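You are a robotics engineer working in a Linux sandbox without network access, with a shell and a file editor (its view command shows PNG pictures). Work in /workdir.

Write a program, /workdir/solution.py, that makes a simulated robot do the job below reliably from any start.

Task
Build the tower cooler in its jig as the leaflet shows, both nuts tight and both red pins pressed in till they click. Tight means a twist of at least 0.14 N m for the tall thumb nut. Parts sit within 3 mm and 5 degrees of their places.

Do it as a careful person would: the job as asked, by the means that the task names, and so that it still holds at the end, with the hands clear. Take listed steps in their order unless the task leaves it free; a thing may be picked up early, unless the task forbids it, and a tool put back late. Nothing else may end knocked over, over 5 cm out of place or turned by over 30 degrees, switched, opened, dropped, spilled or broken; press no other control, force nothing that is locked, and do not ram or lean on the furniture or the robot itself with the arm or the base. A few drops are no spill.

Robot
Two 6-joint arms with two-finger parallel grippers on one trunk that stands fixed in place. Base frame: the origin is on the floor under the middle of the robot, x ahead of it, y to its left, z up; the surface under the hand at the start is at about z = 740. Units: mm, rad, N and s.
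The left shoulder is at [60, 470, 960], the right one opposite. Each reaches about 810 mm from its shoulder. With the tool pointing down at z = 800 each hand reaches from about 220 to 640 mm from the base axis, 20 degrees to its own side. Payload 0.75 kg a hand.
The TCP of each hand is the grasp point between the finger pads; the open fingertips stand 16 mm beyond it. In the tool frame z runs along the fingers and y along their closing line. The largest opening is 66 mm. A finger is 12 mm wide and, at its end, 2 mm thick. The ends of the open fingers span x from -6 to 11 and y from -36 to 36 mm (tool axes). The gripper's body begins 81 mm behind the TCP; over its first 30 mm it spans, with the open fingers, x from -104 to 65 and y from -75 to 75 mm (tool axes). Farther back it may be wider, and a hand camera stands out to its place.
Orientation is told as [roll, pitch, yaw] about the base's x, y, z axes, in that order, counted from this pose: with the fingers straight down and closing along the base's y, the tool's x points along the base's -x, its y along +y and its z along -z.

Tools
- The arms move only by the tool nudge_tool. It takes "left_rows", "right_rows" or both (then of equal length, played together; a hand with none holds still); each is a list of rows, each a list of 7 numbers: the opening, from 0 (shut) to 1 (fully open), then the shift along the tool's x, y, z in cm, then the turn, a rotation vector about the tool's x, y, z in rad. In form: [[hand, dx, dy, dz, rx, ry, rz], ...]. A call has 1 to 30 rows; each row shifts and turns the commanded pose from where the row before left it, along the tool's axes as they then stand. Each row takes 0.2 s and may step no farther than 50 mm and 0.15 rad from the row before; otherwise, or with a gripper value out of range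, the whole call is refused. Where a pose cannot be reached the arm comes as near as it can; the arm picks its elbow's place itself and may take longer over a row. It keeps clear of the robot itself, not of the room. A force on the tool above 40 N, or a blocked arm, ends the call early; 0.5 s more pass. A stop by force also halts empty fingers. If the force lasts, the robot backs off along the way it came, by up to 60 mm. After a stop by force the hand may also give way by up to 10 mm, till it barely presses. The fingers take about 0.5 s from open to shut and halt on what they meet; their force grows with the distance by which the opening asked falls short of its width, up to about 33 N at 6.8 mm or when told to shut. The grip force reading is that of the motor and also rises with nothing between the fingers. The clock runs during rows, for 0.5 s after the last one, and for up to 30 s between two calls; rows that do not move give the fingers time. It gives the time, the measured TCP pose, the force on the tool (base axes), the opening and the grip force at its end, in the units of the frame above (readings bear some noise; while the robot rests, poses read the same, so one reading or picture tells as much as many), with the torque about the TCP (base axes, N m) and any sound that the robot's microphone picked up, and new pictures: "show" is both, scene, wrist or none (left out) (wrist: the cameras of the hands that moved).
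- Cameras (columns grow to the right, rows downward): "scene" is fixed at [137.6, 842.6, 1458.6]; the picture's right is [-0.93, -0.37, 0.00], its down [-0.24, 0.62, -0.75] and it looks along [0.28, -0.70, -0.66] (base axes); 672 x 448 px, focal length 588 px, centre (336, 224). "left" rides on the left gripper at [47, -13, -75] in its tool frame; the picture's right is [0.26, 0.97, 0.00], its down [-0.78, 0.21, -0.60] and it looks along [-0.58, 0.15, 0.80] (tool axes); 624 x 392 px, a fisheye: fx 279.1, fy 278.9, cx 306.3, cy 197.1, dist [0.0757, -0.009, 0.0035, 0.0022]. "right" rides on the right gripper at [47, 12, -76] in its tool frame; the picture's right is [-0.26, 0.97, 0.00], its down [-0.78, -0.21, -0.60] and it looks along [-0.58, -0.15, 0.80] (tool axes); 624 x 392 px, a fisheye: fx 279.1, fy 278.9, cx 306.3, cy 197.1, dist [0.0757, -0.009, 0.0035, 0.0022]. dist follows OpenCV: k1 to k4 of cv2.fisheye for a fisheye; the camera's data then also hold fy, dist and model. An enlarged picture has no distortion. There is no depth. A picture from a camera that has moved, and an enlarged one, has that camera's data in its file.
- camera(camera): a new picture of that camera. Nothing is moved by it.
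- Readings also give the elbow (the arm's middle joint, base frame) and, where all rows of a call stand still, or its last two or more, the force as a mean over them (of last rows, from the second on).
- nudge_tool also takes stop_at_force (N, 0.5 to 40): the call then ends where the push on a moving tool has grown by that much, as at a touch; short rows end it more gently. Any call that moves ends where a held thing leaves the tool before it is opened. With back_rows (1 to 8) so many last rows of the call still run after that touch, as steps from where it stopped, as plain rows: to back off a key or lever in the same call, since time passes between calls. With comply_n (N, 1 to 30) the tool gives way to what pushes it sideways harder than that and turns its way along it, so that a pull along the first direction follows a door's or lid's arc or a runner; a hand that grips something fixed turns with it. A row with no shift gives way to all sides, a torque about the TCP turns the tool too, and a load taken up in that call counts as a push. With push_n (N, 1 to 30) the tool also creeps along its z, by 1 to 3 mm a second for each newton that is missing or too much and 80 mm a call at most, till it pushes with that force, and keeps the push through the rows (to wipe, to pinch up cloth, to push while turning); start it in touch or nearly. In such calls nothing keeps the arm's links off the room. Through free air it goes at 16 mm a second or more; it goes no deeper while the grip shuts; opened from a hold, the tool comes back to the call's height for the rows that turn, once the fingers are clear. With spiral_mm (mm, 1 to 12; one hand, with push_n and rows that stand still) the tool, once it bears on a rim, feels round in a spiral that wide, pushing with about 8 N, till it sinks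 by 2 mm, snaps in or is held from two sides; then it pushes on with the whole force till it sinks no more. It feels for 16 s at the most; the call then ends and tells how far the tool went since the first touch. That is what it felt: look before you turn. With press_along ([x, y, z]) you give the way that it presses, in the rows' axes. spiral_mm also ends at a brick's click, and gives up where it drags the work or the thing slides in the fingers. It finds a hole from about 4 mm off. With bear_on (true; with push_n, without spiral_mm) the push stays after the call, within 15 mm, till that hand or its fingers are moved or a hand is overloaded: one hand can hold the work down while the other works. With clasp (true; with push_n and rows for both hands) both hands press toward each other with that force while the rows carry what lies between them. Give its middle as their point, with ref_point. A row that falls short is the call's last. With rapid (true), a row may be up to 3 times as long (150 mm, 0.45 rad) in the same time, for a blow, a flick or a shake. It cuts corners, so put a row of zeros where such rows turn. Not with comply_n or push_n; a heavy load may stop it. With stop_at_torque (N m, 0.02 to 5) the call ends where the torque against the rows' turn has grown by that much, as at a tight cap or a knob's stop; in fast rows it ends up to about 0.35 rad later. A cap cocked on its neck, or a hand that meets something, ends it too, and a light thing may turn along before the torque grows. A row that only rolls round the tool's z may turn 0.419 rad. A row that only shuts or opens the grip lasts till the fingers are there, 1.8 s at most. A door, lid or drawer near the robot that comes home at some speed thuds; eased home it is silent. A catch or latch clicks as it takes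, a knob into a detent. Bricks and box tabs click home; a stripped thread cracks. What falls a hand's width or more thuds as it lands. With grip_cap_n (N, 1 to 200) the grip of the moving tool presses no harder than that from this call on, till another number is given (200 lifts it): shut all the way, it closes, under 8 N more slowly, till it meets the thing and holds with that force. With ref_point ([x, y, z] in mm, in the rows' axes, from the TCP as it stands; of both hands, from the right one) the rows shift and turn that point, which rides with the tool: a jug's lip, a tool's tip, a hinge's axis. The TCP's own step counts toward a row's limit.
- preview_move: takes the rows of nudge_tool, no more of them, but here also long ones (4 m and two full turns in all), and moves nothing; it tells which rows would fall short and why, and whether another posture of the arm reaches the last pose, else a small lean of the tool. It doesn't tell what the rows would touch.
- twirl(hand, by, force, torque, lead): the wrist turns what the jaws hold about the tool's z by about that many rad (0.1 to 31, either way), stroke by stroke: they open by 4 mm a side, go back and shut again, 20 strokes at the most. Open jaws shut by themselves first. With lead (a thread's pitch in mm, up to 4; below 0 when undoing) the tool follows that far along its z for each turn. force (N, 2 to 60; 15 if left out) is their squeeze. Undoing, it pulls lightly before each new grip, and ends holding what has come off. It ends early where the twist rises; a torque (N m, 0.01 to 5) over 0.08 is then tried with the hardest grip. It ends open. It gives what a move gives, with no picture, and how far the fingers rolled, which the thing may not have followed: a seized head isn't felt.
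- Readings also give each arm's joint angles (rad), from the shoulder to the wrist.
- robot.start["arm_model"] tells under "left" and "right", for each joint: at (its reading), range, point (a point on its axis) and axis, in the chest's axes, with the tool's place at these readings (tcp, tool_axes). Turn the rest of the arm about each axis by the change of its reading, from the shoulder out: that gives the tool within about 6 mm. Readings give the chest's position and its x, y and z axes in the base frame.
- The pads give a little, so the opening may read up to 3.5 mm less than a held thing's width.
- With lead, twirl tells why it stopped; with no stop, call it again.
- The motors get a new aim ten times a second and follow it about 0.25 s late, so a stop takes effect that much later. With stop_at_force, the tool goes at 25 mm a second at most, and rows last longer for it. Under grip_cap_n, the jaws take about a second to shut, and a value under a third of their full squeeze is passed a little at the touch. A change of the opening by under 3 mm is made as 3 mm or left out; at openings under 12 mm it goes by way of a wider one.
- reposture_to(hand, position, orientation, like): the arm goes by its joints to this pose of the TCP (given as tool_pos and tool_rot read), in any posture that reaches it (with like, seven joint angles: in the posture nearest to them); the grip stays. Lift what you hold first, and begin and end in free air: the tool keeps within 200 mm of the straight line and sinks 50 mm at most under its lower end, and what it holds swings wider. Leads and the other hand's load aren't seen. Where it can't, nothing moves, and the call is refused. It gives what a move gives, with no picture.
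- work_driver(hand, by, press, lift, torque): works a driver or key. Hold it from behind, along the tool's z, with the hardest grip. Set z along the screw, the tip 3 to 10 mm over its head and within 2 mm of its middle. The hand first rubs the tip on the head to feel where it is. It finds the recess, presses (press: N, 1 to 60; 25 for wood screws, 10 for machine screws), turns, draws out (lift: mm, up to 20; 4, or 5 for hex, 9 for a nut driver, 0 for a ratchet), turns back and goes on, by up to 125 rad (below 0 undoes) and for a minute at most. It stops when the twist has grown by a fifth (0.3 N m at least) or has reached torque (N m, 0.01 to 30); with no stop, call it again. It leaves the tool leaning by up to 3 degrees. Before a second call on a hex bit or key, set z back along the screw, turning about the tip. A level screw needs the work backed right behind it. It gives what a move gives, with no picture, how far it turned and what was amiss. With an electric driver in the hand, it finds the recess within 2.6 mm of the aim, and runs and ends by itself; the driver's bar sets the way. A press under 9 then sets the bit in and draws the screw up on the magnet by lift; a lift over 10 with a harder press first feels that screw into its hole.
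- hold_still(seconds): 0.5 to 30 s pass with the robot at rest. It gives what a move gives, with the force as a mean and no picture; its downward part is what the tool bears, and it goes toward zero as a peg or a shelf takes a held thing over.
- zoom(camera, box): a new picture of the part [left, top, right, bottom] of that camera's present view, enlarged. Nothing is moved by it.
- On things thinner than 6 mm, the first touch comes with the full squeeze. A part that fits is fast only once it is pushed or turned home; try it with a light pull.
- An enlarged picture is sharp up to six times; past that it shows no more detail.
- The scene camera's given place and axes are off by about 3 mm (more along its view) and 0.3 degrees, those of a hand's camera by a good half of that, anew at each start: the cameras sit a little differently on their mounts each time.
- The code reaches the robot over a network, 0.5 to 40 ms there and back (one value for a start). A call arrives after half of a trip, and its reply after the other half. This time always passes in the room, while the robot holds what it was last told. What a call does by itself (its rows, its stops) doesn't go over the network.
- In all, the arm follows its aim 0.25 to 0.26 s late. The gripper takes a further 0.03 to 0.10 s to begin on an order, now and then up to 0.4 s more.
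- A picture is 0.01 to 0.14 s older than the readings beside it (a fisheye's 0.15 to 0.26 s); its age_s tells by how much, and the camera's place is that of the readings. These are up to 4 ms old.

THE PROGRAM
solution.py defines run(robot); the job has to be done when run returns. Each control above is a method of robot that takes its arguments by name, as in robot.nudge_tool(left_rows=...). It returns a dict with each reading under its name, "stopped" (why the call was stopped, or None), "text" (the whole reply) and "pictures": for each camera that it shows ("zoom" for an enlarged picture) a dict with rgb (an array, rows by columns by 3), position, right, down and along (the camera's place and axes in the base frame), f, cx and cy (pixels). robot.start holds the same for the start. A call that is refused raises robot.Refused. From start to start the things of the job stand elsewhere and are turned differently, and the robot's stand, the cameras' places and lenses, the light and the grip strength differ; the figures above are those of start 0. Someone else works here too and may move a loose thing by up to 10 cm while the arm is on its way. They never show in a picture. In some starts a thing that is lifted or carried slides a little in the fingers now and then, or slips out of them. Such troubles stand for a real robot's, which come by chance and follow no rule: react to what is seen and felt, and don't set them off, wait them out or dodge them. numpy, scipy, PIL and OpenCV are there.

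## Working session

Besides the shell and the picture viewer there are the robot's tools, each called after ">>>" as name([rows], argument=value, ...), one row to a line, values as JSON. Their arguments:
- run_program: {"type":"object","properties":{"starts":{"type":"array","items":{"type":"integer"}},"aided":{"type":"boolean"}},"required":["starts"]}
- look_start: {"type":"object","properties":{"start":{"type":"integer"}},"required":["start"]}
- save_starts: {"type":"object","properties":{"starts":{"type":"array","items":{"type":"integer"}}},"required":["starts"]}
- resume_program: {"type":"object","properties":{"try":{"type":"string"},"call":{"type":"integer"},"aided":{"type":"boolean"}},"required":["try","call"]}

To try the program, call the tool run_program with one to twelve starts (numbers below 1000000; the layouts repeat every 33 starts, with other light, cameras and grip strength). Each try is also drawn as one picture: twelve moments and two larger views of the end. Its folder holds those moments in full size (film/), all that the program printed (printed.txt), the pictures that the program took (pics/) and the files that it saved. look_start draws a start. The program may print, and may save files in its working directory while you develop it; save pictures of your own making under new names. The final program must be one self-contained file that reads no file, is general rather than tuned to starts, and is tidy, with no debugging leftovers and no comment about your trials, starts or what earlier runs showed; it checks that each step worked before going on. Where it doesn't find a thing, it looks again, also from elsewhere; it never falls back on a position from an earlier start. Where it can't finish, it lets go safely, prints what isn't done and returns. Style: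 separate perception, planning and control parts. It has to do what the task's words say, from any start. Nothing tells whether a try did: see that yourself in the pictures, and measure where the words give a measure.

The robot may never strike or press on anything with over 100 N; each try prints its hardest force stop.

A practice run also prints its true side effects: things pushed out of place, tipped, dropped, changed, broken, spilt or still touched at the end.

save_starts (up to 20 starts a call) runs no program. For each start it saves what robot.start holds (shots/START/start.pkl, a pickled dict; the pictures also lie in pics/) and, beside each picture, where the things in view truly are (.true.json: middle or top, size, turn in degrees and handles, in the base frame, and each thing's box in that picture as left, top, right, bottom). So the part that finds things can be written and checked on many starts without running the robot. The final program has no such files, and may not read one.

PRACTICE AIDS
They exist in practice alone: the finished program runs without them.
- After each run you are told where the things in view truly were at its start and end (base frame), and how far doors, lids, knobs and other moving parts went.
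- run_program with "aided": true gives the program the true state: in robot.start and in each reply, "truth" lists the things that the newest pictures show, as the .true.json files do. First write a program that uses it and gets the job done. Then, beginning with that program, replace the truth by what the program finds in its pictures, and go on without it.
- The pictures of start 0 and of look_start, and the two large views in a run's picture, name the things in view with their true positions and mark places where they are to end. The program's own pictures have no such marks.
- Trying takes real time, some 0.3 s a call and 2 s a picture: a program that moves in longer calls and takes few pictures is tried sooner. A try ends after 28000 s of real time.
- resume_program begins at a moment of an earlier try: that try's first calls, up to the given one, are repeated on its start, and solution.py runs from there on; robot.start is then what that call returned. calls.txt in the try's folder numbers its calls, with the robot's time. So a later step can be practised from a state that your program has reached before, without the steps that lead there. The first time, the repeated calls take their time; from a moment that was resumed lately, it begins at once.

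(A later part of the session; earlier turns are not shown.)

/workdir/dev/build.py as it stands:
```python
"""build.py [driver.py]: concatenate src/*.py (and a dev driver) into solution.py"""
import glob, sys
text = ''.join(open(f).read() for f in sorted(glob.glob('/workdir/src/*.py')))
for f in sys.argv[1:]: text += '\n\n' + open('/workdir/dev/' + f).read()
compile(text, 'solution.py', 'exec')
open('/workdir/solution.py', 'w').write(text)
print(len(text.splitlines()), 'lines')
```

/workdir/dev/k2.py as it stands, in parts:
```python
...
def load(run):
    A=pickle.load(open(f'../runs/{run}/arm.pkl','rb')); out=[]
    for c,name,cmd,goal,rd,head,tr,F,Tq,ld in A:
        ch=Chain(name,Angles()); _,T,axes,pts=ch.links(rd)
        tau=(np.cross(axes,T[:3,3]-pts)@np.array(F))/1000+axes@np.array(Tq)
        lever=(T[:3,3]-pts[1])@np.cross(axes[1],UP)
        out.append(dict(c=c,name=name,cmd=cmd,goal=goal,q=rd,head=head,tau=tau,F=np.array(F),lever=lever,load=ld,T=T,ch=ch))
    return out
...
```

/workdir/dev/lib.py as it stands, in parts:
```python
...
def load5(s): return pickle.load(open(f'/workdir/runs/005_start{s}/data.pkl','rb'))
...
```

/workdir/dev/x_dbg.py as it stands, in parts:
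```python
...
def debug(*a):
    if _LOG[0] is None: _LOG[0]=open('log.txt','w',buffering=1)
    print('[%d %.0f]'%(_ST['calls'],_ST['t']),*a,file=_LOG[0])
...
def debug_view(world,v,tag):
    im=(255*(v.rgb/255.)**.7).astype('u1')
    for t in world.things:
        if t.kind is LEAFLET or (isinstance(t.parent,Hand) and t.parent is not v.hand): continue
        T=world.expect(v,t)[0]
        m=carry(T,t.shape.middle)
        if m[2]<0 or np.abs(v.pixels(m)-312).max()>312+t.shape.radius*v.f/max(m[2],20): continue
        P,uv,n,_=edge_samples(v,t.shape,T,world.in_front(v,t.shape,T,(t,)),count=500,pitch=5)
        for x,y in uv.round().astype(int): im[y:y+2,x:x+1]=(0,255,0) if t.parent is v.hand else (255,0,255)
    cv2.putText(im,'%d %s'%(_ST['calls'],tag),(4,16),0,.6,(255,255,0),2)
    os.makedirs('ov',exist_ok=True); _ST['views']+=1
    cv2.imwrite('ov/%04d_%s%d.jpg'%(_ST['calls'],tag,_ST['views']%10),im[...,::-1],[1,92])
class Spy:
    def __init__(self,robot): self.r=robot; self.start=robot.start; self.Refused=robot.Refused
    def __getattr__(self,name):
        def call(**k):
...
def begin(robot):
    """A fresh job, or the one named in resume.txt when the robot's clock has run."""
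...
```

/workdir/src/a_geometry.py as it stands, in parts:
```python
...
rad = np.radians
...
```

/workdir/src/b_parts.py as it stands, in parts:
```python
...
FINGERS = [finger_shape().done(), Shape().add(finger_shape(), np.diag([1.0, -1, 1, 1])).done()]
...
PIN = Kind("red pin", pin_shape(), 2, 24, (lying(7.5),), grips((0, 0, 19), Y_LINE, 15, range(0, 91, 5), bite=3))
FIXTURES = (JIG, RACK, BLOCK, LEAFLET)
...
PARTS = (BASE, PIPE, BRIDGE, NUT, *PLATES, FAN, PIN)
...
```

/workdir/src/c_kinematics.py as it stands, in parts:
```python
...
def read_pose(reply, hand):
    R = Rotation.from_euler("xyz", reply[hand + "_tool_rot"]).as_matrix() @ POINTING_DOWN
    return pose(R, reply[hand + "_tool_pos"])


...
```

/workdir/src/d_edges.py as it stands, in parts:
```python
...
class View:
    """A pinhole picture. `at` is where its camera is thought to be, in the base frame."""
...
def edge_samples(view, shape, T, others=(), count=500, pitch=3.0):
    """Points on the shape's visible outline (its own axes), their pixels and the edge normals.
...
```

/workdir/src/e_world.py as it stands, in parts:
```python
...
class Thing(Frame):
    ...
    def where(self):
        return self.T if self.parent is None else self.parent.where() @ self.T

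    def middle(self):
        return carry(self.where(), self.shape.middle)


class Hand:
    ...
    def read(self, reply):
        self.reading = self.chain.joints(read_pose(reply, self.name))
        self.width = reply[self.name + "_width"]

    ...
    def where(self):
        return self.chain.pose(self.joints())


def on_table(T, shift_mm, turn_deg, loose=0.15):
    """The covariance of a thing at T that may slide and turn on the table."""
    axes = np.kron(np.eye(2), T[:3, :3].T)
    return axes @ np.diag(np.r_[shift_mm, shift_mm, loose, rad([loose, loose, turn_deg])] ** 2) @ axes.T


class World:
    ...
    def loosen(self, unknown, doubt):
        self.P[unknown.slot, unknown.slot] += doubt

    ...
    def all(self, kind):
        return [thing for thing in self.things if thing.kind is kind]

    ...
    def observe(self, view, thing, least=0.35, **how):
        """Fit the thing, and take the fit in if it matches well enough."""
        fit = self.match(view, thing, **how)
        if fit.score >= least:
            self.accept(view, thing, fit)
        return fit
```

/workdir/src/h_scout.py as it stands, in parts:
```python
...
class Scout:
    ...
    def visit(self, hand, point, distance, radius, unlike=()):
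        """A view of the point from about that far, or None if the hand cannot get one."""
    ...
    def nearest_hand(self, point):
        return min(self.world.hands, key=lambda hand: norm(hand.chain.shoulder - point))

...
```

```bash
cd /workdir; cat src/e_x_find.py
```

```text
# =====================================================================================
# Perception: finding things whose place is not known
# =====================================================================================

class Colours:
    """Sorts a view's pixels by comparing them with the blue of the bare table."""

    def __init__(self, view):
        r, g, b = np.moveaxis(np.log(cv2.GaussianBlur(view.rgb.astype(np.float32), (0, 0), 1.1) + 10), 2, 0)
        blue, green = b - r, g - r
        bluish = (green > 0.25 * blue) & (green < 0.9 * blue + 0.03)
        likely = bluish & (blue > 0.17) & (b > np.log(70))
        hue, light = (np.median(blue[likely]), np.median(b[likely])) if likely.mean() > 0.02 else (0.45, np.log(160))
        self.light = np.maximum(r, b) - light
        self.warmth = -blue
        self.red = (green < -0.45) & (b - g > 0.4 * green)
        self.tab = (blue > hue + 0.4) & (b - g > 0.36) & (self.light > -0.9)
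        self.bare = bluish & (blue > 0.36 * hue) & (self.light > -1.25) & ~self.tab
        self.dark = (self.light < -0.3) & ~self.bare
        self.glare = r > np.log(255)
        self.white = 0.03 + 0.35 * (0.5 - hue)

    def suit(self, kind, at):
        """Whether the pixels have the colours of this kind of thing."""
        red, dark, warm = self.red[at].mean(), self.dark[at].mean(), (self.warmth[at] > self.white + 0.25).mean()
        if kind is PIN:
            return red > 0.35
        if kind is FAN:
            return dark > 0.2 and self.tab[at].mean() > 0.015
        if kind in (RACK, BLOCK, COVER):
            return dark > 0.35 and warm < (0.7 if kind is RACK else 0.4)
        if kind is COPPER_PACK:
            return warm > 0.5 and dark < 0.8
        if kind in (BASE, PIPE):
            return warm > 0.1 or self.glare[at].mean() > 0.3
        if kind is ALUMINIUM_PACK:
            return warm < 0.03 and dark < 0.4 and (self.warmth[at] > self.white + 0.1).mean() < 0.1
        return red < 0.2 and warm < 0.2 and dark < 0.6


def silhouette(view, shape, T, grow=0, mask=None):
    """The pixels that the shape covers; T is its pose in the camera's axes."""
    mask = np.zeros(view.rgb.shape[:2], np.uint8) if mask is None else mask
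    for corners in shape.hulls:
        seen = carry(T, corners)
        if seen[:, 2].max() > 5:
            outline = cv2.convexHull(np.clip(view.pixels(seen), -2e4, 2e4).round().astype(np.int32))
            cv2.fillConvexPoly(mask, outline, 1)
            if grow:
                cv2.polylines(mask, [outline], True, 1, 2 * grow)
    return mask


def swell(mask, pixels):
    return cv2.dilate(mask, cv2.getStructuringElement(cv2.MORPH_ELLIPSE, (2 * pixels + 1,) * 2))


class Finder:
    """Explains what is not bare table in a view by the shapes of the things that are missing."""

    def __init__(self, world, view):
        self.world, self.view, self.colours = world, view, Colours(view)
        self.fingers = np.zeros(view.rgb.shape[:2], np.uint8)
        for shape, T, _ in view.screens:
            silhouette(view, shape, T, 8, self.fingers)
        bare = cv2.morphologyEx(self.colours.bare.astype(np.uint8) & ~self.fingers, cv2.MORPH_OPEN, np.ones((9, 9)))
        _, labels, stats, _ = cv2.connectedComponentsWithStats(bare)
        self.open_table = bare & (stats[labels, cv2.CC_STAT_AREA] > 4000)
        self.table, self.tried = np.zeros_like(bare), []
        if self.open_table.any():
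            cv2.fillConvexPoly(self.table, cv2.convexHull(cv2.findNonZero(self.open_table)), 1)

    def explained(self, apart=None):
        mask = self.fingers.copy()
        for thing in self.world.things:
            if thing is not apart and (thing.parent is self.view.hand or not isinstance(thing.parent, Hand)):
                silhouette(self.view, thing.shape, self.world.expect(self.view, thing)[0], 4, mask)
        return mask

    def blobs(self, known):
        """Each unexplained patch: its pixels, its middle and the square of its width in mm."""
        view = self.view
        rest = (~self.colours.bare & (known == 0) & (self.table > 0)).astype(np.uint8)
        rest = cv2.morphologyEx(rest, cv2.MORPH_OPEN, np.ones((4, 4)))
        count, labels = cv2.connectedComponents(swell(rest, 3))
        found = []
        for label in range(1, count):
            uv = np.argwhere((labels == label) & (rest > 0))[:, ::-1]
            ray = np.r_[(uv.mean(0) - view.centre) / view.f, 1]
            away = norm(view.on_level(uv.mean(0), TABLE + 10) - view.at[:3, 3])
            area = len(uv) * (away / view.f) ** 2 / norm(ray) ** 3
            if area > 60 and away < 800:
                found.append((uv, area))
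        return sorted(found, key=lambda blob: -blob[1])

    def judge(self, kind, T, fit, known):
        """How well a fit does by its edges, by what it covers and by what lies around it."""
        view, colours = self.view, self.colours
        inside = silhouette(view, kind.shape, T)
        shown = (inside > 0) & (known == 0)
        if shown.sum() < max(0.5 * inside.sum(), 30) or view.inside(view.pixels(carry(T, kind.shape.cloud))).mean() < 0.8:
            return 0.0
        around = (swell(inside, 8) > swell(inside, 3)) & (known == 0) & (self.table > 0)
        filled = 1 - colours.bare[shown].mean()
        alone = colours.bare[around].mean() if around.any() else 0.0
        if not colours.suit(kind, shown):
            return 0.0
        return fit.score * min(1.0, filled / 0.7) ** 2 * min(1.0, 0.6 + 0.5 * alone)

    def slid(self, shape, rest, spot, yaw, reach):
        """Slide the shape, turned by yaw, over the table; `reach` counts in the shape's radii."""
        view = self.view
        size = shape.radius * view.f / max(carry(inv(view.at), spot)[2], 50)
        W = pose(rot_z(yaw), spot - rot_z(yaw) @ carry(rest, shape.middle)) @ rest
        _, at, normals, _ = edge_samples(view, shape, inv(view.at) @ W, count=90)
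        if len(at) < 12:
            return -1.0, spot, yaw, W
        slide, score = slide_match(view, at, normals, np.clip(reach * size, 6, 140), 2 if size < 45 else 4 if size < 120 else 8)
        moved = view.on_level(view.project(spot) + slide, spot[2])
        return score, moved, yaw, shift(*(moved - spot)) @ W

    def guesses(self, kind, rest, uv):
        """The most promising poses of the kind on the patch."""
        shape, upright = kind.shape, abs(rest[2, 2]) > 0.99
        turns = 1 if kind.round and upright else 24 // len(kind.twins) if upright else 24
        points = self.view.on_level(uv[::7], TABLE + carry(rest, shape.middle)[2])
        spot = (np.percentile(points, 10, axis=0) + np.percentile(points, 90, axis=0)) / 2
        reach = max(0.45, 0.5 * np.ptp(points, axis=0).max() / shape.radius - 0.5)
        coarse = [self.slid(shape, rest, spot, rad(15) * k, reach) for k in range(turns)]
        fine = [max((self.slid(shape, rest, at, yaw + rad(more), 0.15) for more in (-5, 0, 5)), key=lambda g: g[0])
                for _, at, yaw, _ in sorted(coarse, key=lambda g: -g[0])[:4]]
        fine.sort(key=lambda g: -g[0])
        return [W for score, _, _, W in fine[:3] if score > max(0.75 * fine[0][0], 0)]

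    def best_on(self, uv, area, kinds, known, fallen):
        """The best explanation of a patch: its merit, the kind, its guessed pose and the fit."""
        view, best = self.view, (0.0, None, None, None)
        patch = np.zeros(known.shape, bool)
        patch[uv[:, 1], uv[:, 0]] = True
        for kind in kinds:
            if not 0.12 < area / kind.shape.radius ** 2 < 8:
                continue
            for rest in kind.rests if fallen else kind.rests[:1]:
                for W in self.guesses(kind, rest, uv):
                    T = inv(view.at) @ W
                    doubt = self.world.camera_doubt(view, T) + on_table(W, 4, 8)
                    others = self.world.in_front(view, kind.shape, T)
                    fit = fit_edges(view, kind.shape, T, doubt, others, max(6, 0.15 * kind.shape.radius * view.f / T[2, 3]))
                    merit = self.judge(kind, fit.T, fit, known)
                    covered = silhouette(view, kind.shape, fit.T, 3)[patch].mean()
                    merit *= min(1.0, 0.45 + 0.7 * covered)
                    if merit > best[0]:
                        best = merit, kind, W, fit
        return best

    def search(self, wanted, fallen=False):
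        """Go through the patches not yet tried, the largest first, and yield the best match of each."""
        while wanted():
            self.world.aim_view(self.view)
            known = self.explained()
            fresh = [(uv, area) for uv, area in self.blobs(known) if not any(
                norm(uv.mean(0) - at) < 6 and 0.8 < area / size < 1.25 and set(wanted()) <= kinds
                for at, size, kinds in self.tried)]
            if not fresh:
                return
            uv, area = fresh[0]
            self.tried.append((uv.mean(0), area, set(wanted())))
            merit, kind, W, fit = self.best_on(uv, area, wanted(), known, fallen)
            if kind and merit > 0.15: debug('blob', uv.mean(0).round(), round(area), kind, round(merit, 2), round(fit.score, 2), W[:2, 3].round())
            if merit > (0.5 if kind in (JIG, *PLATES) else 0.33):
                yield merit, kind, W, fit

    def bareness(self, shape, W, apart=None):
        """How much of what the shape would cover shows bare table; None if too little of it would show."""
        self.world.aim_view(self.view)
        T = inv(self.view.at) @ W
        seen = carry(T, shape.cloud[::5])
        if seen[:, 2].min() < 30 or self.view.inside(self.view.pixels(seen)).mean() < 0.7:
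            return None
        inside = silhouette(self.view, shape, T) > 0
        shown = inside & (self.explained(apart) == 0)
        return self.colours.bare[shown].mean() if shown.sum() > max(0.5 * inside.sum(), 30) else None

    def rejoin(self, thing):
        """Find a known thing that a badly known camera shows far from where it is expected."""
        world, view = self.world, self.view
        world.things.remove(thing)
        fit = next((fit for *_, fit in self.search(lambda: [thing.kind])), None)
        world.things.append(thing)
        if fit:
            expected = world.expect(view, thing)[0]
            start = min((fit.T @ twin for twin in thing.kind.twins), key=lambda T: norm(gap(expected, T)[3:]))
            world.accept(view, thing, world.match(view, thing, start=start))
        return fit is not None


def add_missing(world, finders, kinds, fallen=False):
    """Add the missing things of these kinds: clear matches at once, then the best of the doubtful ones."""
    def wanted():
        return [kind for kind in kinds if len(world.all(kind)) < kind.count]

    def add(finder, kind, W, fit):
        thing = world.put(Thing(kind, W), W, on_table(W, 50, 30))
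        world.accept(finder.view, thing, fit)
        if kind is RACK:
            for x in RACK_PLACES:
                world.put(Thing(PIPE, pose()), shift(x, 0, 4), spread((0.7, 0.4, 0.2), (0.4, 1.2, 1.0)), thing)
        for other in finders:
            if other is not finder and other.bareness(kind.shape, thing.T, thing) is not None:
                world.observe(other.view, thing, 0.5)

    def stands(finder, kind, W):
        if kind not in wanted() or finder.bareness(kind.shape, W) is None:
            return False
        return all((other.bareness(kind.shape, W) or 0) < 0.8 for other in finders)

    doubtful = []
    while True:
        for finder in finders:
            for merit, *match in finder.search(wanted, fallen):
                if merit > 0.6:
                    add(finder, *match)
                else:
                    doubtful.append((merit, finder, *match))
        doubtful.sort(key=lambda entry: entry[0])
        while doubtful and not stands(*doubtful[-1][1:4]):
            doubtful.pop()
        if not doubtful:
            return
        add(*doubtful.pop()[1:])


class TableMap:
    """A chart of where the bare table has been seen, and where something else."""

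    CELL, CORNER, SIZE = 5.0, np.array([100.0, -900.0]), (190, 360)

    def __init__(self):
        self.bare, self.seen = np.zeros(self.SIZE, bool), np.zeros(self.SIZE, bool)
        self.points = np.dstack([*(np.indices(self.SIZE) * self.CELL + self.CORNER[:, None, None]), np.full(self.SIZE, TABLE)])

    def add(self, finder):
        view = finder.view
        seen = carry(inv(view.at), self.points)
        uv = view.pixels(seen)
        shown = view.inside(uv) & (seen[..., 2] > 50) & (view.at[2, 3] - TABLE > 0.5 * np.linalg.norm(seen, axis=2))
        col, row = uv[shown].round().astype(int).T
        self.bare[shown] |= finder.open_table[row, col] > 0
        self.seen[shown] |= finder.fingers[row, col] == 0

    def inland(self):
        """For each cell, how far it lies inside the table's rim."""
        top = np.zeros(self.SIZE, np.uint8)
        bare = cv2.morphologyEx(self.bare.astype(np.uint8), cv2.MORPH_OPEN, np.ones((7, 7)))
        if bare.any():
            cv2.fillConvexPoly(top, cv2.convexHull(cv2.findNonZero(bare)), 1)
        return cv2.distanceTransform(top, cv2.DIST_L2, 3) * self.CELL

    def leaflet(self):
        """The pose of a wide board's foot, with bare table before and beside it, or None."""
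        chart = (self.bare * 1.0 - (self.seen & ~self.bare)).astype(np.float32)
        x, y = np.indices((61, 121)) * self.CELL - np.array([150.0, 300.0])[:, None, None]
        best = 0.0, None
        for yaw in rad(np.arange(-30, 31, 1.5)):
            behind, beside = x * np.cos(yaw) + y * np.sin(yaw), np.abs(y * np.cos(yaw) - x * np.sin(yaw))
            board = (behind > 0) & (behind < 50) & (beside < 211)
            mask = (((behind > -30) & (behind < 25) & (beside < 250) & ~board) * 1.0 - board).astype(np.float32)
            score = cv2.filter2D(chart, -1, mask, borderType=cv2.BORDER_CONSTANT) / np.abs(mask).sum()
            cell = np.unravel_index(score.argmax(), self.SIZE)
            if score[cell] > best[0]:
                best = score[cell], pose(rot_z(yaw), self.points[cell])
        debug('leaflet', best[0])
        return best[1] if best[0] > 0.7 else None
```

```bash
cd /workdir; cat runs/018_start4/log.txt | cut -c1-150 | head -40; cat dev/lg; cat dev/lib.py | head -80
```

```text
[0 0] start j6 106.6 tw 0.03 w 21.4 g 13.7 z 808.7 
[1 626] regrip j6 -12.9 tw -0.02 w 21.4 g 14.2 z 808.1 
[2 629] full j6 107.0 tw 0.02 w 21.4 g 14.0 z 808.3 
[3 632] regrip j6 -13.4 tw -0.03 w 21.4 g 14.0 z 808.5 
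[4 632] 10 j6 -4.1 tw 0.05 w 21.4 g 14.0 z 808.5 
[5 633] 10 j6 6.0 tw 0.10 w 21.4 g 12.9 z 808.5 
[6 634] 10 j6 16.1 tw 0.06 w 20.9 g 13.2 z 808.9 
[7 634] 10 j6 26.0 tw 0.15 w 20.9 g 12.8 z 808.9 
[8 635] 10 j6 35.8 tw 0.16 w 20.9 g 13.0 z 808.9 
[9 636] 10 j6 45.7 tw 0.15 w 21.4 g 13.6 z 809.0 
[10 637] 10 j6 55.8 tw 0.14 w 20.5 g 12.4 z 808.8 
[11 637] 10 j6 66.1 tw 0.02 w 20.0 g 8.2 z 808.8 
[12 639] 10 j6 76.1 tw 0.03 w 18.6 g 5.1 z 808.8 
[13 640] EXTRA nudge_tool {'stopped in row 1 (right hand)': 'the held thing left the tool; the commanded pose is now the measured one'}
[13 640] STOPPED nudge_tool stopped in row 1 (right hand): the held thing left the tool; the commanded pose is now the measured one
[13 640] 10 j6 86.1 tw 0.01 w 20.9 g 7.3 z 809.2 stopped in row 1 (right hand): the held thing left the tool; the comma
[14 641] 10 j6 95.1 tw 0.14 w 20.9 g 12.3 z 809.1 
[15 642] 10 j6 105.1 tw 0.04 w 20.7 g 11.2 z 809.2 
[16 644] regrip j6 -12.2 tw 0.04 w 21.4 g 13.7 z 809.3 
[17 645] 10 j6 -2.9 tw 0.00 w 21.2 g 13.4 z 809.3 
[18 646] 10 j6 6.9 tw 0.09 w 20.9 g 12.9 z 809.3 
[19 646] 10 j6 16.9 tw 0.16 w 21.2 g 13.5 z 809.1 
[20 647] 10 j6 27.4 tw 0.09 w 20.5 g 9.5 z 809.1 
[21 648] 10 j6 37.3 tw 0.03 w 20.0 g 8.2 z 809.2 
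[22 649] 10 j6 47.0 tw 0.04 w 19.6 g 7.6 z 808.8 
[23 649] 10 j6 56.8 tw 0.10 w 19.8 g 8.0 z 808.9 
[24 651] EXTRA nudge_tool {'stopped in row 1 (right hand)': 'the held thing left the tool; the commanded pose is now the measured one'}
[24 651] STOPPED nudge_tool stopped in row 1 (right hand): the held thing left the tool; the commanded pose is now the measured one
[24 651] 10 j6 67.8 tw 0.03 w 17.7 g 0.0 z 808.6 stopped in row 1 (right hand): the held thing left the tool; the comma
[25 652] 10 j6 77.4 tw 0.02 w 17.7 g 0.0 z 808.6 
[26 652] 10 j6 87.2 tw 0.06 w 17.9 g 0.3 z 808.6 
[27 653] 10 j6 97.5 tw 0.02 w 17.9 g 0.5 z 808.6 
[28 654] 10 j6 107.1 tw 0.06 w 18.2 g 0.9 z 808.7 
[29 656] regrip j6 47.7 tw -0.07 w 19.6 g 3.3 z 808.5 
[30 657] 1 j6 48.0 tw -0.02 w 18.6 g 1.0 z 808.8 
[31 658] 1 j6 49.3 tw 0.00 w 18.6 g 0.8 z 808.8 
[32 659] 1 j6 50.2 tw -0.01 w 18.4 g 0.4 z 809.0 
[33 659] 1 j6 51.4 tw -0.04 w 19.1 g 1.9 z 808.9 
[34 660] 1 j6 52.4 tw -0.01 w 18.9 g 1.8 z 808.9 
[35 661] 1 j6 53.2 tw -0.02 w 18.6 g 0.9 z 808.9 
#!/bin/bash
# lg run start [from-regex] : short log
grep -v -e blob -e "joints allow" -e "times; it" /workdir/runs/$1_start$2/log.txt | sed 's/  */ /g' | cut -c1-200
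import glob, os, pickle, sys, time
os.environ['OPENBLAS_NUM_THREADS']='1'
for _f in sorted(glob.glob('/workdir/src/*.py')): exec(compile(open(_f).read(),_f,'exec'))
np.set_printoptions(precision=2,suppress=True,linewidth=200)
def mont(ims,n,fn,scale=1):
    H=max(i.shape[0] for i in ims); W=max(i.shape[1] for i in ims)
    ims=[np.pad(i,((0,H-i.shape[0]),(0,W-i.shape[1]),(0,0))) for i in ims]
    while len(ims)%n: ims.append(ims[0]*0)
    m=np.vstack([np.hstack(ims[i:i+n]) for i in range(0,len(ims),n)])
    if scale!=1: m=cv2.resize(m,None,fx=scale,fy=scale,interpolation=cv2.INTER_AREA if scale<1 else cv2.INTER_CUBIC)
    cv2.imwrite(fn,m[...,::-1])
def gam(im,g=0.6): return (255*(im/255.)**g).astype('u1')
def campose(p): 
    R=np.array([p['right'],p['down'],p['along']]).T; u,_,v=np.linalg.svd(R); return pose(u@v,p['position'])
def draw(im,view,shape,T,others=(),col=(255,0,255),k=1):
    P,uv,n,_=edge_samples(view,shape,T,others,count=1500,pitch=4/k)
    for u in (uv+.5)*k-.5:
        x,y=int(round(u[0])),int(round(u[1])); im[y,x]=col
    return im
def load5(s): return pickle.load(open(f'/workdir/runs/005_start{s}/data.pkl','rb'))
DEBUG=[0]
def debug(*a):
    if DEBUG[0]: print(*a)
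def mkview(world,rec):
    tag,h,reading,width,pic=rec[:5]
    hand=[x for x in world.hands if x.name==h][0]
    v=View(pic,None); v.hand,v.reading=hand,reading
    v.screens=[(shape,inv(hand.mount.T)@T,2.0) for shape,T in fingers_at(width)]
    world.aim_view(v); return v
def overlay(world,v,things=None):
    im=gam(v.rgb,.7).copy()
    for t in things or world.things:
        if isinstance(t.parent,Hand) and t.parent is not v.hand: continue
        T=world.expect(v,t)[0]
        try: draw(im,v,t.shape,T,world.in_front(v,t.shape,T,(t,)))
        except Exception as e: pass
    return im
def load_ck(path):
    g=globals(); src=open('/workdir/dev/x_dbg.py').read(); keep={k:g[k] for k in ('debug','debug_view','show') if k in g}
    exec(src,g); g.update(keep); return load_state(path,None)
def plot(panels,n=3,fn='/workdir/v/m.png',W=430,H=300):
    """panels: (title,[(xs,ys,colour[,line])...][,xlim,ylim])"""
    ims=[]; C=dict(r=(220,0,0),g=(0,150,0),b=(0,0,230),k=(0,0,0),m=(200,0,200),o=(255,140,0),c=(0,170,170))
    for p in panels:
        im=np.full((H,W,3),255,'u1'); X=np.concatenate([np.asarray(s[0],float) for s in p[1]]); Y=np.concatenate([np.asarray(s[1],float) for s in p[1]])
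        xl=p[2] if len(p)>2 and p[2] else (X.min(),X.max()+1e-9); yl=p[3] if len(p)>3 and p[3] else (Y.min(),Y.max()+1e-9)
        f=lambda x,y:(int(40+(x-xl[0])/(xl[1]-xl[0])*(W-50)),int(H-22-(y-yl[0])/(yl[1]-yl[0])*(H-42)))
        for lim,hor in((xl,0),(yl,1)):
            st=10**np.floor(np.log10((lim[1]-lim[0])/3)); st*=5 if (lim[1]-lim[0])/st>20 else 2 if (lim[1]-lim[0])/st>9 else 1
            for v in np.arange(np.ceil(lim[0]/st)*st,lim[1],st):
                a,b=(f(xl[0],v),f(xl[1],v)) if hor else (f(v,yl[0]),f(v,yl[1])); cv2.line(im,a,b,(225,225,225))
                cv2.putText(im,'%g'%round(v,6),(2,a[1]+4) if hor else (a[0]-10,H-6),0,.38,(0,0,0))
        for s in p[1]:
            pts=[f(x,y) for x,y in zip(s[0],s[1]) if np.isfinite(x+y)]
            for q in pts: cv2.circle(im,q,1 if len(pts)>150 else 2,C[s[2]],-1)
            if len(s)>3: cv2.polylines(im,[np.array(pts)],False,C[s[2]])
        cv2.putText(im,p[0],(50,14),0,.5,(0,0,0)); ims.append(im)
    mont(ims,n,fn)
```

```bash
cd /workdir; cat > dev/x_tq.py <<'EOF'
def run(robot):
    robot=Spy(robot); st={}
    def rep(tag,r):
        R=read_pose(r,'right')[:3,:3]; j6=np.degrees(r['right_joint angles'][6])
        debug(tag,'j6 %.1f'%j6,'tw %.2f'%-(np.array(r['right_torque'])@R)[2],'w',r['right_width'],'g',r['right_grasp_force'],'p',np.array(r['right_tool_pos'])-st.setdefault('p',np.array(r['right_tool_pos'])),(r['stopped'] or '')[:70]); st['j6']=j6; return r
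    def go(tag,rows,**k): return rep(tag,robot.nudge_tool(right_rows=rows,**k))
    def roll(a,op,pace=20): n=int(abs(a)/pace)+1; return [[op/66,0,0,0,0,0,rad(a/n)]]*n
    def still(op): return [[op/66,0,0,0,0,0,0]]
    rep('start',robot.start); end=st['j6']
    def regrip(op,back): go('regrip',still(28)+roll(end-back-st['j6'],28)+still(28)+still(op))
    go('down',still(28)+[[28/66,0,0,.6,0,0,0]]+still(28))
    regrip(0,120); go('stroke',roll(120,0,12)+still(0),stop_at_torque=.2)
    regrip(0,120); go('stroke',roll(120,0,12)+still(0),stop_at_torque=.2)
    regrip(0,120); go('stroke',roll(120,0,12)+still(0),stop_at_torque=.2)
    rep('hold',robot.hold_still(seconds=1))
    for lim in (.2,.3,.45,.7,1.2):
        regrip(0,60); go('stop %g'%lim,roll(30,0,3),stop_at_torque=lim); rep('hold',robot.hold_still(seconds=.5))
    regrip(0,60)
    for k in range(8): go('4',roll(4,0))
    regrip(28,60)
    r=rep('twirl',robot.twirl(hand='right',by=1,torque=.2,lead=1)); debug(r['text'][:300].replace('\n',' '),'...',r['text'][-300:].replace('\n',' '))
EOF
python3 dev/build.py x_dbg.py x_tq.py
```

```text
2253 lines
```

>>> resume_program(try="015_start4", call=332)

```text
start 4: the program ran to its end; ended at 691 s after 34 calls; force stops 0; side effects: none; picture: runs/019_start4/film.png
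truly, at the start (base frame, mm): grooved base middle [296.0, -24.0, 755.0], turned -116.0 degrees; u-shaped heat pipe middle [493.0, -300.0, 799.0], turned -90.0 degrees; u-shaped heat pipe middle [531.0, -300.0, 799.0], turned -90.0 degrees; u-shaped heat pipe middle [567.0, -300.0, 799.0], turned -90.0 degrees; clamp bridge middle [442.0, -453.0, 758.0], turned 10.0 degrees; copper fin pack middle [481.0, 276.0, 744.0], turned 154.0 degrees; copper fin pack middle [284.0, 115.0, 744.0], turned -78.0 degrees; aluminium fin pack middle [381.0, 136.0, 744.0], turned 97.0 degrees; aluminium fin pack middle [505.0, 169.0, 744.0], turned -80.0 degrees; aluminium fin pack middle [347.0, 328.0, 744.0], turned -93.0 degrees; aluminium fin pack middle [328.0, -167.0, 744.0], turned -161.0 degrees; aluminium fin pack middle [553.0, 53.0, 744.0], turned 167.0 degrees; top cover middle [666.0, 289.0, 748.0], turned -36.0 degrees; clip-on fan middle [373.0, -275.0, 781.0], turned -39.0 degrees; clip-on fan middle [683.0, -487.0, 781.0], turned -165.0 degrees; tall thumb nut middle [372.0, -401.0, 751.0], turned -131.0 degrees
truly, at the end (base frame, mm): grooved base middle [460.0, -100.0, 763.0], turned 90.0 degrees; u-shaped heat pipe middle [444.0, -100.0, 811.0], turned 90.0 degrees; u-shaped heat pipe middle [460.0, -100.0, 811.0], turned -90.0 degrees; u-shaped heat pipe middle [476.0, -100.0, 811.0], turned -90.0 degrees; clamp bridge middle [460.0, -100.0, 770.0], turned 90.0 degrees; copper fin pack middle [481.0, 276.0, 744.0], turned 154.0 degrees; copper fin pack middle [284.0, 115.0, 744.0], turned -78.0 degrees; aluminium fin pack middle [381.0, 136.0, 744.0], turned 97.0 degrees; aluminium fin pack middle [505.0, 169.0, 744.0], turned -80.0 degrees; aluminium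 fin pack middle [347.0, 328.0, 744.0], turned -93.0 degrees; aluminium fin pack middle [328.0, -167.0, 744.0], turned -161.0 degrees; aluminium fin pack middle [553.0, 53.0, 744.0], turned 167.0 degrees; top cover middle [666.0, 289.0, 748.0], turned -36.0 degrees; clip-on fan middle [373.0, -275.0, 781.0], turned -39.0 degrees; clip-on fan middle [683.0, -487.0, 781.0], turned -165.0 degrees; tall thumb nut middle [676.0, -167.0, 751.0], turned 176.0 degrees
```

```bash
cd /workdir; cat runs/019_start4/log.txt | grep -v STOPPED | cut -c1-330
```

```text
[0 0] start j6 106.6 tw 0.03 w 21.4 g 13.7 p [0. 0. 0.] 
[1 625] down j6 106.9 tw -0.03 w 28.3 g 0.0 p [ 0.   0.2 -0.8] 
[2 628] regrip j6 -13.2 tw 0.02 w 20.9 g 24.0 p [ 0.3  0.8 -1.1] 
[3 631] stroke j6 106.7 tw 0.00 w 20.9 g 24.2 p [ 0.7  0.4 -1.4] 
[4 634] regrip j6 -13.2 tw -0.03 w 20.9 g 23.3 p [ 0.5  1.8 -1.2] 
[5 636] EXTRA nudge_tool {'stopped in row 6 (right hand)': 'the torque grew by the amount asked; the commanded pose is now the measured one'}
[5 636] stroke j6 37.8 tw -0.13 w 20.5 g 23.7 p [ 0.2  1.7 -1.3] stopped in row 6 (right hand): the torque grew by the amount asked; th
[6 638] regrip j6 -13.9 tw 0.01 w 20.9 g 24.0 p [ 0.2  1.6 -1.3] 
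[7 640] EXTRA nudge_tool {'stopped in row 4 (right hand)': 'the torque grew by the amount asked; the commanded pose is now the measured one'}
[7 640] stroke j6 13.0 tw -0.12 w 20.7 g 24.2 p [-0.2  1.8 -1.4] stopped in row 4 (right hand): the torque grew by the amount asked; th
[8 641] hold j6 12.8 tw -0.04 w 20.7 g 24.3 p [-0.2  1.7 -1.4] 
[9 643] regrip j6 46.4 tw 0.05 w 20.7 g 23.5 p [-0.1  1.6 -1.4] 
[10 647] EXTRA nudge_tool {'stopped in row 11 (right hand)': 'the torque grew by the amount asked; the commanded pose is now the measured one'}
[10 647] stop 0.2 j6 74.0 tw -0.07 w 20.7 g 23.8 p [-0.7  2.  -1.2] stopped in row 11 (right hand): the torque grew by the amount asked; t
[11 648] hold j6 73.8 tw -0.02 w 20.7 g 24.2 p [-0.7  2.  -1.1] 
[12 650] regrip j6 46.7 tw -0.04 w 20.7 g 24.1 p [-0.6  1.7 -1.2] 
[13 654] stop 0.3 j6 75.3 tw 0.27 w 20.7 g 24.3 p [-1.2  2.2 -1.2] 
[14 655] hold j6 75.6 tw 0.19 w 20.7 g 23.9 p [-1.2  2.2 -1.2] 
[15 658] regrip j6 47.6 tw 0.04 w 20.7 g 23.6 p [-1.   1.7 -1.4] 
[16 661] stop 0.45 j6 77.1 tw 0.10 w 19.6 g 24.0 p [-5.5  4.3 -1.6] 
[17 662] hold j6 77.2 tw 0.09 w 19.6 g 23.9 p [-5.4  4.4 -1.6] 
[18 664] regrip j6 47.0 tw -0.01 w 20.7 g 24.1 p [-1.6  1.8 -0.8] 
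[19 667] stop 0.7 j6 77.3 tw -0.03 w 18.9 g 24.3 p [-5.7  5.  -0.8] 
[20 668] hold j6 77.4 tw -0.06 w 18.9 g 23.7 p [-5.7  5.  -0.8] 
[21 670] regrip j6 46.6 tw 0.02 w 20.7 g 24.3 p [-1.3  2.1 -1. ] 
[22 673] stop 1.2 j6 75.4 tw 0.16 w 19.6 g 24.3 p [-5.9  4.6 -1. ] 
[23 674] hold j6 75.6 tw 0.11 w 19.6 g 24.0 p [-5.9  4.6 -1. ] 
[24 676] regrip j6 47.7 tw -0.01 w 20.7 g 23.9 p [-1.6  1.7 -1.1] 
[25 677] 4 j6 49.9 tw 0.30 w 20.7 g 24.2 p [-1.6  1.7 -1.1] 
[26 678] 4 j6 54.0 tw 0.25 w 20.7 g 24.0 p [-2.   1.9 -1.2] 
[27 678] 4 j6 58.4 tw 0.14 w 20.7 g 23.7 p [-2.6  2.3 -0.9] 
[28 679] 4 j6 62.6 tw 0.08 w 20.5 g 23.9 p [-3.4  2.9 -1. ] 
[29 680] 4 j6 66.6 tw 0.18 w 20.2 g 24.0 p [-4.   3.3 -1. ] 
[30 680] 4 j6 70.8 tw 0.15 w 20.2 g 24.1 p [-4.7  3.6 -1.1] 
[31 681] 4 j6 74.8 tw 0.11 w 19.6 g 23.9 p [-5.5  4.3 -1.3] 
[32 682] 4 j6 79.5 tw -0.04 w 18.9 g 24.0 p [-5.9  5.3 -1.2] 
[33 684] regrip j6 46.6 tw 0.00 w 27.6 g 0.0 p [-1.8  2.1 -0.8] 
[34 691] EXTRA twirl {'fingers rolled': 0.995, 'strokes': 1}
[34 691] twirl j6 103.9 tw -0.01 w 33.1 g 0.2 p [-2.4  5.   1.3] 
[34 691] t: 690.8 left_tool_pos: [258.2, 474.4, 1032.2] left_tool_rot: [0.014, -0.024, 1.04] left_force: [0.4, 0.1, 0.9] left_mean force: [0.1, 0.15, -0.03] left_torque: [0.03, 0.02, 0.02] left_width: 66.0 left_grasp_force: 0.1 left_joint angles: [0.005, -0.534, 0.0, 2.161, -0.028, 1.515, 1.047] left_elbow:  ... e: [-0.02, 0.04,
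```

```bash
cd /workdir; grep -l "push pin" -r shots/*/pics/*.json start0 | head -3; python3 - <<'EOF'
import json,glob
seen={}
for f in glob.glob('/workdir/shots/*/pics/*.true.json'):
    d=json.load(open(f))
    L=d if isinstance(d,list) else d.get('things',d)
    for t in L:
        n=t.get('name') or t.get('what')
        seen.setdefault(n,[]).append(t)
for n,v in seen.items(): print(n,len(v),v[0])
EOF
cat dev/shapefit.py | head -70; cat dev/t3.py
```

```text
grooved base 60 {'name': 'grooved base', 'centre': [270.0, -287.0, 755.0], 'size': [40.0, 132.0, 31.0], 'yaw': -168.0, 'tilt': 0, 'foot_top_z': [740.0, 771.0], 'box': [392, 136, 407, 167]}
u-shaped heat pipe 180 {'name': 'u-shaped heat pipe', 'centre': [443.0, -100.0, 799.0], 'size': [72.0, 6.0, 109.0], 'yaw': -90.0, 'tilt': 1, 'foot_top_z': [744.0, 853.0], 'box': [326, 145, 334, 182]}
clamp bridge 60 {'name': 'clamp bridge', 'centre': [285.0, -149.0, 758.0], 'size': [30.0, 132.0, 36.0], 'yaw': -76.0, 'tilt': 0, 'foot_top_z': [740.0, 776.0], 'box': [365, 168, 413, 184]}
copper fin pack 120 {'name': 'copper fin pack', 'centre': [440.0, 494.0, 744.0], 'size': [90.0, 50.0, 9.0], 'yaw': -79.0, 'tilt': 0, 'foot_top_z': [740.0, 749.0], 'box': [242, 353, 277, 402]}
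aluminium fin pack 300 {'name': 'aluminium fin pack', 'centre': [304.0, 423.0, 744.0], 'size': [90.0, 50.0, 9.0], 'yaw': -85.0, 'tilt': 0, 'foot_top_z': [740.0, 749.0], 'box': [324, 334, 356, 382]}
top cover 60 {'name': 'top cover', 'centre': [650.0, 309.0, 748.0], 'size': [90.0, 50.0, 16.0], 'yaw': -166.0, 'tilt': 0, 'foot_top_z': [740.0, 756.0], 'box': [175, 271, 221, 291]}
clip-on fan 120 {'name': 'clip-on fan', 'centre': [570.0, -186.0, 781.0], 'size': [60.0, 33.0, 82.0], 'yaw': -29.0, 'tilt': 0, 'foot_top_z': [740.0, 822.0], 'box': [285, 134, 306, 164]}
tall thumb nut 60 {'name': 'tall thumb nut', 'centre': [312.0, 40.0, 751.0], 'size': [22.0, 22.0, 33.0], 'yaw': -119.0, 'tilt': 90, 'foot_top_z': [737.0, 764.0], 'box': [361, 214, 375, 226]}
from shapes0 import *
def coarse(view,S,Tw,reach=120,yaws=(-.12,-.08,-.04,0,.04,.08,.12),scales=(.94,1,1.06)):
    best=[]
    for y in yaws:
      for sc in scales:
        T=inv(view.at)@Tw@pose(rot_z(y)); T[:3,3]*=sc
        P,uv,n,_=edge_samples(view,S,T,count=200)
        if len(P)<10: continue
        d,s=slide_match(view,uv,n,reach,4)
        m=carry(T,S.middle); a=unit(m); b=unit(np.r_[m[:2]/m[2]+d/view.f,1])
        best.append((s,pose(rot_vec(np.cross(a,b)))@T))
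    best.sort(key=lambda b:-b[0])
    fs=[fit_edges(view,S,T,spread(8,4),reach=16) for s,T in best[:3]]
    return max(fs,key=lambda f:f.score)
def refine(fn,p,obs,fixed=(),iters=6,wins=(8,6,4,3,3,2,2)):
    keys=[k for k in p if k not in fixed]; p0=dict(p); p=dict(p)
    for win in wins:
        S=fn(p).done(); V=[]
        for k in keys:
            s=fn({**p,k:p[k]+1e-3}); s.segments=np.array(s.lines,float).reshape(-1,2,3); V.append(s)
        n=len(keys); H=np.eye(n)/3**2; g=np.array([p0[k]-p[k] for k in keys])/3**2; back=[]
        for o in obs:
            v,T=o['view'],o['T']
            P,uv,N,(idx,t)=edge_samples(v,S,T,o.get('others',()),count=1500)
            pl,st=edge_peaks(v,uv,N,win+1); sg=max(.7,win*.5)
            w=st*np.exp(-.5*(pl/sg)**2); sh=w/(w.sum(1,keepdims=True)+.15); r=(sh*pl).sum(1); W=sh.sum(1)
            J=edge_slopes(v,T,P,N); eye=inv(T)[:3,3]
            K=[]
            for s in V:
                pc=s.outline(eye); Q=pc[idx,0]+t[:,None]*(pc[idx,1]-pc[idx,0]); K.append(((Q-P)*J[:,:3]).sum(1)/1e-3)
            K=np.array(K).T
            A=J.T@(J*W[:,None])+np.linalg.inv(spread(5,2)); B=J.T@(K*W[:,None]); Ai=np.linalg.inv(A)
            H+=K.T@(K*W[:,None])-B.T@Ai@B; g+=K.T@r-B.T@Ai@(J.T@r); back.append((Ai,B,J.T@r))
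        d=np.linalg.solve(H,g)
        for k,x in zip(keys,d): p[k]+=x
        for o,(Ai,B,b) in zip(obs,back): o['T']=o['T']@step(Ai@(b-B@d))
    return p
def observations(tag,fn,p,starts=(0,1,7)):
    obs=[]; S=fn(p).done()
    for s in starts:
        S0,P0,D=load5(s); tr={}
        for t in S0['truth']: tr.setdefault(t['name'],[]).append(t)
        def on(t,dy): return pose(rot_z(rad(t['yaw'])+dy),(*t['centre'][:2],740))
        r=np.array(tr['u-shaped heat pipe'][1]['centre'])
        for i,d in enumerate(D):
            if d[0]!=tag or d[3]['f']<330: continue
            v=View(d[3],campose(d[3])); kw={}
            Ts={'jig':lambda:[shift(r[0]-71,r[1]+200,740)],'rack':lambda:[shift(r[0]-1,r[1],740)],'block':lambda:[shift(r[0]+25,r[1]-155,740)],
                'cu':lambda:[on(tr['copper fin pack'][1],np.pi/2)],'al':lambda:[on(tr['aluminium fin pack'][1],np.pi/2)],'cover':lambda:[on(tr['top cover'][0],np.pi/2)],
                'base':lambda:[on(tr['grooved base'][0],np.pi/2)],'bridge':lambda:[on(tr['clamp bridge'][0],np.pi/2)],
                'fan':lambda:[on(tr['clip-on fan'][0],a)@shift(9,0,0) for a in (np.pi/2,-np.pi/2)],
                'nut':lambda:[shift(*tr['tall thumb nut'][0]['centre'])@pose(rot_z(a)@rot_y(np.pi/2))@shift(0,0,-16.5) for a in np.arange(0,6.28,.15)]}[tag]()
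            if tag=='nut': kw=dict(yaws=(0,),scales=(1,),reach=200)
            f=max((coarse(v,S,T,**kw) for T in Ts),key=lambda f:f.score)
            obs.append(dict(view=v,T=f.T,s=s,i=i,score=f.score,r=d[2],h=d[1]))
    return obs
def show(fn,p,obs,name='a',n=3):
    S=fn(p).done()
    mont([draw(gam(o['view'].rgb),o['view'],S,o['T'],col=(255,0,255) ) for o in obs],n,f'/workdir/v/{name}.png')
if __name__=='__main__':
    for tag in sys.argv[1:]:
        fn,p={'jig':(jig,JIG),'cu':(pack,PACK),'al':(pack,PACK),'cover':(cover,COVER),'base':(base,BASE),'bridge':(bridge,BRIDGE),'fan':(fan,FAN),'nut':(nut,NUT),'rack':(rack,RACK),'block':(block,BLOCK)}[tag]
        t0=time.time(); obs=observations(tag,fn,p)
        fixed={'jig':('px',),'rack':('y','x0','x2','top'),'block':('by',)}.get(tag,())
        for k in range(2):
            p=refine(fn,p,obs,fixed); S=fn(p).done()
            for o in obs: f=fit_edges(o['view'],S,o['T'],spread(3,2)); o['T']=f.T; o['score']=f.score
        print(tag,{k:round(float(v),2) for k,v in p.items()}); print(np.array([o['score'] for o in obs]),round(time.time()-t0))
        pickle.dump((p,[{k:v for k,v in o.items() if k!='view'} for o in obs]),open(f'/workdir/dev/fit_{tag}.pkl','wb'))
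        show(fn,p,obs[::max(1,len(obs)//3)][:3],tag)
# offline planner test on true layouts
from t2 import *
def layout(s):
    S=pickle.load(open(f'../shots/{s}/start.pkl','rb')); w=World(S); T=truth(s)
    p=[t for t in T if 'pipe' in t['name']][1]['centre']; z=np.zeros((6,6))
    jig=w.put(Thing(JIG,None),shift(p[0]-71,p[1]+200,740),z); rack=w.put(Thing(RACK,None),shift(p[0]-1,p[1],740),z)
    w.put(Thing(BLOCK,None),shift(p[0]+25,p[1]-155,740),z); w.put(Thing(LEAFLET,None),shift(jig.T[0,3]+228,jig.T[1,3],740),z)
    for x in RACK_PLACES: w.put(Thing(PIPE,None),shift(x,0,4),z,rack)
    for t in T:
        k=NAMES[t['name']]
        if k is PIPE: continue
        yaw=rad(t['yaw']+90); W=pose(rot_z(yaw))@k.rests[0]; W[:2,3]+=t['centre'][:2]-carry(W,k.shape.middle)[:2]; W[2,3]+=740
        w.put(Thing(k,None),W,z)
    for dx in (0,40): w.put(Thing(PIN,None),shift(300+dx,p[1]-120,740)@pose(rot_z(1+dx))@PIN.rests[0],z)
    tm=TableMap(); P=tm.points; tm.bare=(P[...,0]>jig.T[0,3]-240)&(P[...,0]<900)&(abs(P[...,1]-jig.T[1,3])<550)
    return w,jig,tm
if __name__=='__main__':
  for s in map(int,sys.argv[1:]):
    w,jig,tm=layout(s); pl=Planner(w,tm); built=[]; out=[]; t0=time.time()
    for seat in leaflet_steps():
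        things=[t for t in w.all(seat.kind) if t not in built]
        if not things: continue
        res=[]
        for t in things:
            m,r=pl.moves(t,seat,jig.T@seat.T); res.append((m.cost if m else np.inf,t,m,r))
        c,t,m,r=min(res,key=lambda x:x[0]); tag=''
        if c>9:
            m2=r()
            if m2 and m2.cost+3<c: m,tag=m2,'R'
        out.append(f"{seat.kind.name[:3]}:{tag}{m.hand.name[0]}{m.cost:.0f}"+('u' if tag and seat.kind is NUT and m.target[2,2]>.9 else '') if m else f"{seat.kind.name[:3]}:NONE")
        if seat.kind is NUT and len(w.all(NUT))==1 and seat.T[0,3]>0: continue
        w.put(t,seat.home,np.zeros((6,6)),jig); built.append(t)
    print(s,jig.T[:2,3],' '.join(out),'%.1fs'%(time.time()-t0))
```

```bash
cd /workdir/dev; python3 - <<'EOF'
from lib import *
for s in (0,1,7):
    S0,P0,D=load5(s); print(s,[(i,d[0],round(d[3]['f'])) for i,d in enumerate(D) if d[0] in('pin','block','pins')], set(d[0] for d in D))
EOF
grep -rl "push pin" /workdir/runs /workdir/shots /workdir/start0 --include=*.json --include=*.txt | head
```

```text
0 [(47, 'block', 854), (48, 'block', 845)] {'rack', 'fan', 'block', 'cover', 'base', 'bridge', 'nut', 'cu', 'jig', 'grip', 'al', 'scene'}
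1 [(47, 'block', 850), (48, 'block', 850)] {'rack', 'fan', 'block', 'cover', 'base', 'bridge', 'nut', 'cu', 'jig', 'grip', 'al', 'scene'}
7 [(47, 'block', 850), (48, 'block', 846)] {'rack', 'fan', 'block', 'cover', 'base', 'bridge', 'nut', 'cu', 'jig', 'grip', 'al', 'scene'}
```

```bash
cd /workdir; python3 - <<'EOF'
s=open('dev/x_dbg.py').read()
s=s.replace("""    im=(255*(v.rgb/255.)**.7).astype('u1')
""","""    im=(255*(v.rgb/255.)**.7).astype('u1'); shown=[]
""")
s=s.replace("""        P,uv,n,_=edge_samples(v,t.shape,T,world""","""        shown.append((t.kind.name,T,'held' if t.parent is v.hand else t.parent and t.parent.kind.name))
        P,uv,n,_=edge_samples(v,t.shape,T,world""")
s=s.replace("""im[...,::-1],[1,92])
class Spy""","""im[...,::-1],[1,92])
    os.makedirs('raw',exist_ok=True)
    pickle.dump(dict(jpg=cv2.imencode('.jpg',v.rgb[...,::-1],[1,95])[1],f=v.f,centre=v.centre,at=v.at,things=shown,screens=[T for _,T,_ in v.screens],hand=v.hand.name,mount=v.hand.mount.T),open('raw/%04d_%s%d.pkl'%(_ST['calls'],tag,_ST['views']%10),'wb'))
class Spy""")
open('dev/x_dbg.py','w').write(s)
EOF
cat >> dev/lib.py <<'EOF'
KINDS={k.name:k for k in FIXTURES+PARTS}
def load_raw(path):
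    d=pickle.load(open(path,'rb')); c=d['centre']+.5
    v=View(dict(rgb=cv2.imdecode(d['jpg'],1)[...,::-1].copy(),f=d['f'],cx=c[0],cy=c[1]),d['at'])
    v.screens=[(s,T,2.0) for s,T in zip(FINGERS,d['screens'])]; v.things=[(KINDS[n],T,p) for n,T,p in d['things']]; v.mount=d['mount']
    return v
EOF
cat > dev/x_pin.py <<'EOF'
def run(robot):
    robot=Spy(robot); job,fresh=begin(robot); w=job.world
    try:
        for t in w.all(PIN):
            earlier=[]
            for k in range(4):
                hand=job.scout.nearest_hand(t.middle())
                v=job.scout.visit(hand,t.middle(),135,25,earlier)
                if v:
                    earlier.append(hand.where()); w.loosen(t,on_table(t.T,2,5)); f=w.observe(v,t,.2); debug(t.middle(),f.score); debug_view(w,v,'pin')
    except Exception as e:
        debug(traceback.format_exc()); print(repr(e))
EOF
python3 dev/build.py x_dbg.py x_pin.py; echo /workdir/runs/015_start4/ck_05.pkl > resume.txt
```

```text
2247 lines
```

>>> resume_program(try="015_start4", call=200)

```text
start 4: the program ran to its end; ended at 272 s after 14 calls; force stops 0; side effects: none; picture: runs/020_start4/film.png
truly, at the start (base frame, mm): grooved base middle [296.0, -24.0, 755.0], turned -116.0 degrees; u-shaped heat pipe middle [493.0, -300.0, 799.0], turned -90.0 degrees; u-shaped heat pipe middle [531.0, -300.0, 799.0], turned -90.0 degrees; u-shaped heat pipe middle [567.0, -300.0, 799.0], turned -90.0 degrees; clamp bridge middle [442.0, -453.0, 758.0], turned 10.0 degrees; copper fin pack middle [481.0, 276.0, 744.0], turned 154.0 degrees; copper fin pack middle [284.0, 115.0, 744.0], turned -78.0 degrees; aluminium fin pack middle [381.0, 136.0, 744.0], turned 97.0 degrees; aluminium fin pack middle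 [505.0, 169.0, 744.0], turned -80.0 degrees; aluminium fin pack middle [347.0, 328.0, 744.0], turned -93.0 degrees; aluminium fin pack middle [328.0, -167.0, 744.0], turned -161.0 degrees; aluminium fin pack middle [553.0, 53.0, 744.0], turned 167.0 degrees; top cover middle [666.0, 289.0, 748.0], turned -36.0 degrees; clip-on fan middle [373.0, -275.0, 781.0], turned -39.0 degrees; clip-on fan middle [683.0, -487.0, 781.0], turned -165.0 degrees; tall thumb nut middle [372.0, -401.0, 751.0], turned -131.0 degrees
truly, at the end (base frame, mm): grooved base middle [460.0, -100.0, 763.0], turned 90.0 degrees; u-shaped heat pipe middle [443.0, -100.0, 811.0], turned 90.0 degrees; u-shaped heat pipe middle [459.0, -100.0, 811.0], turned -90.0 degrees; u-shaped heat pipe middle [476.0, -100.0, 811.0], turned -90.0 degrees; clamp bridge middle [460.0, -99.0, 770.0], turned 90.0 degrees; copper fin pack middle [481.0, 276.0, 744.0], turned 154.0 degrees; copper fin pack middle [284.0, 115.0, 744.0], turned -78.0 degrees; aluminium fin pack middle [381.0, 136.0, 744.0], turned 97.0 degrees; aluminium fin pack middle [505.0, 169.0, 744.0], turned -80.0 degrees; aluminium fin pack middle [347.0, 328.0, 744.0], turned -93.0 degrees; aluminium fin pack middle [328.0, -167.0, 744.0], turned -161.0 degrees; aluminium fin pack middle [553.0, 53.0, 744.0], turned 167.0 degrees; top cover middle [666.0, 289.0, 748.0], turned -36.0 degrees; clip-on fan middle [373.0, -275.0, 781.0], turned -39.0 degrees; clip-on fan middle [683.0, -487.0, 781.0], turned -165.0 degrees; tall thumb nut middle [372.0, -401.0, 751.0], turned -131.0 degrees
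```

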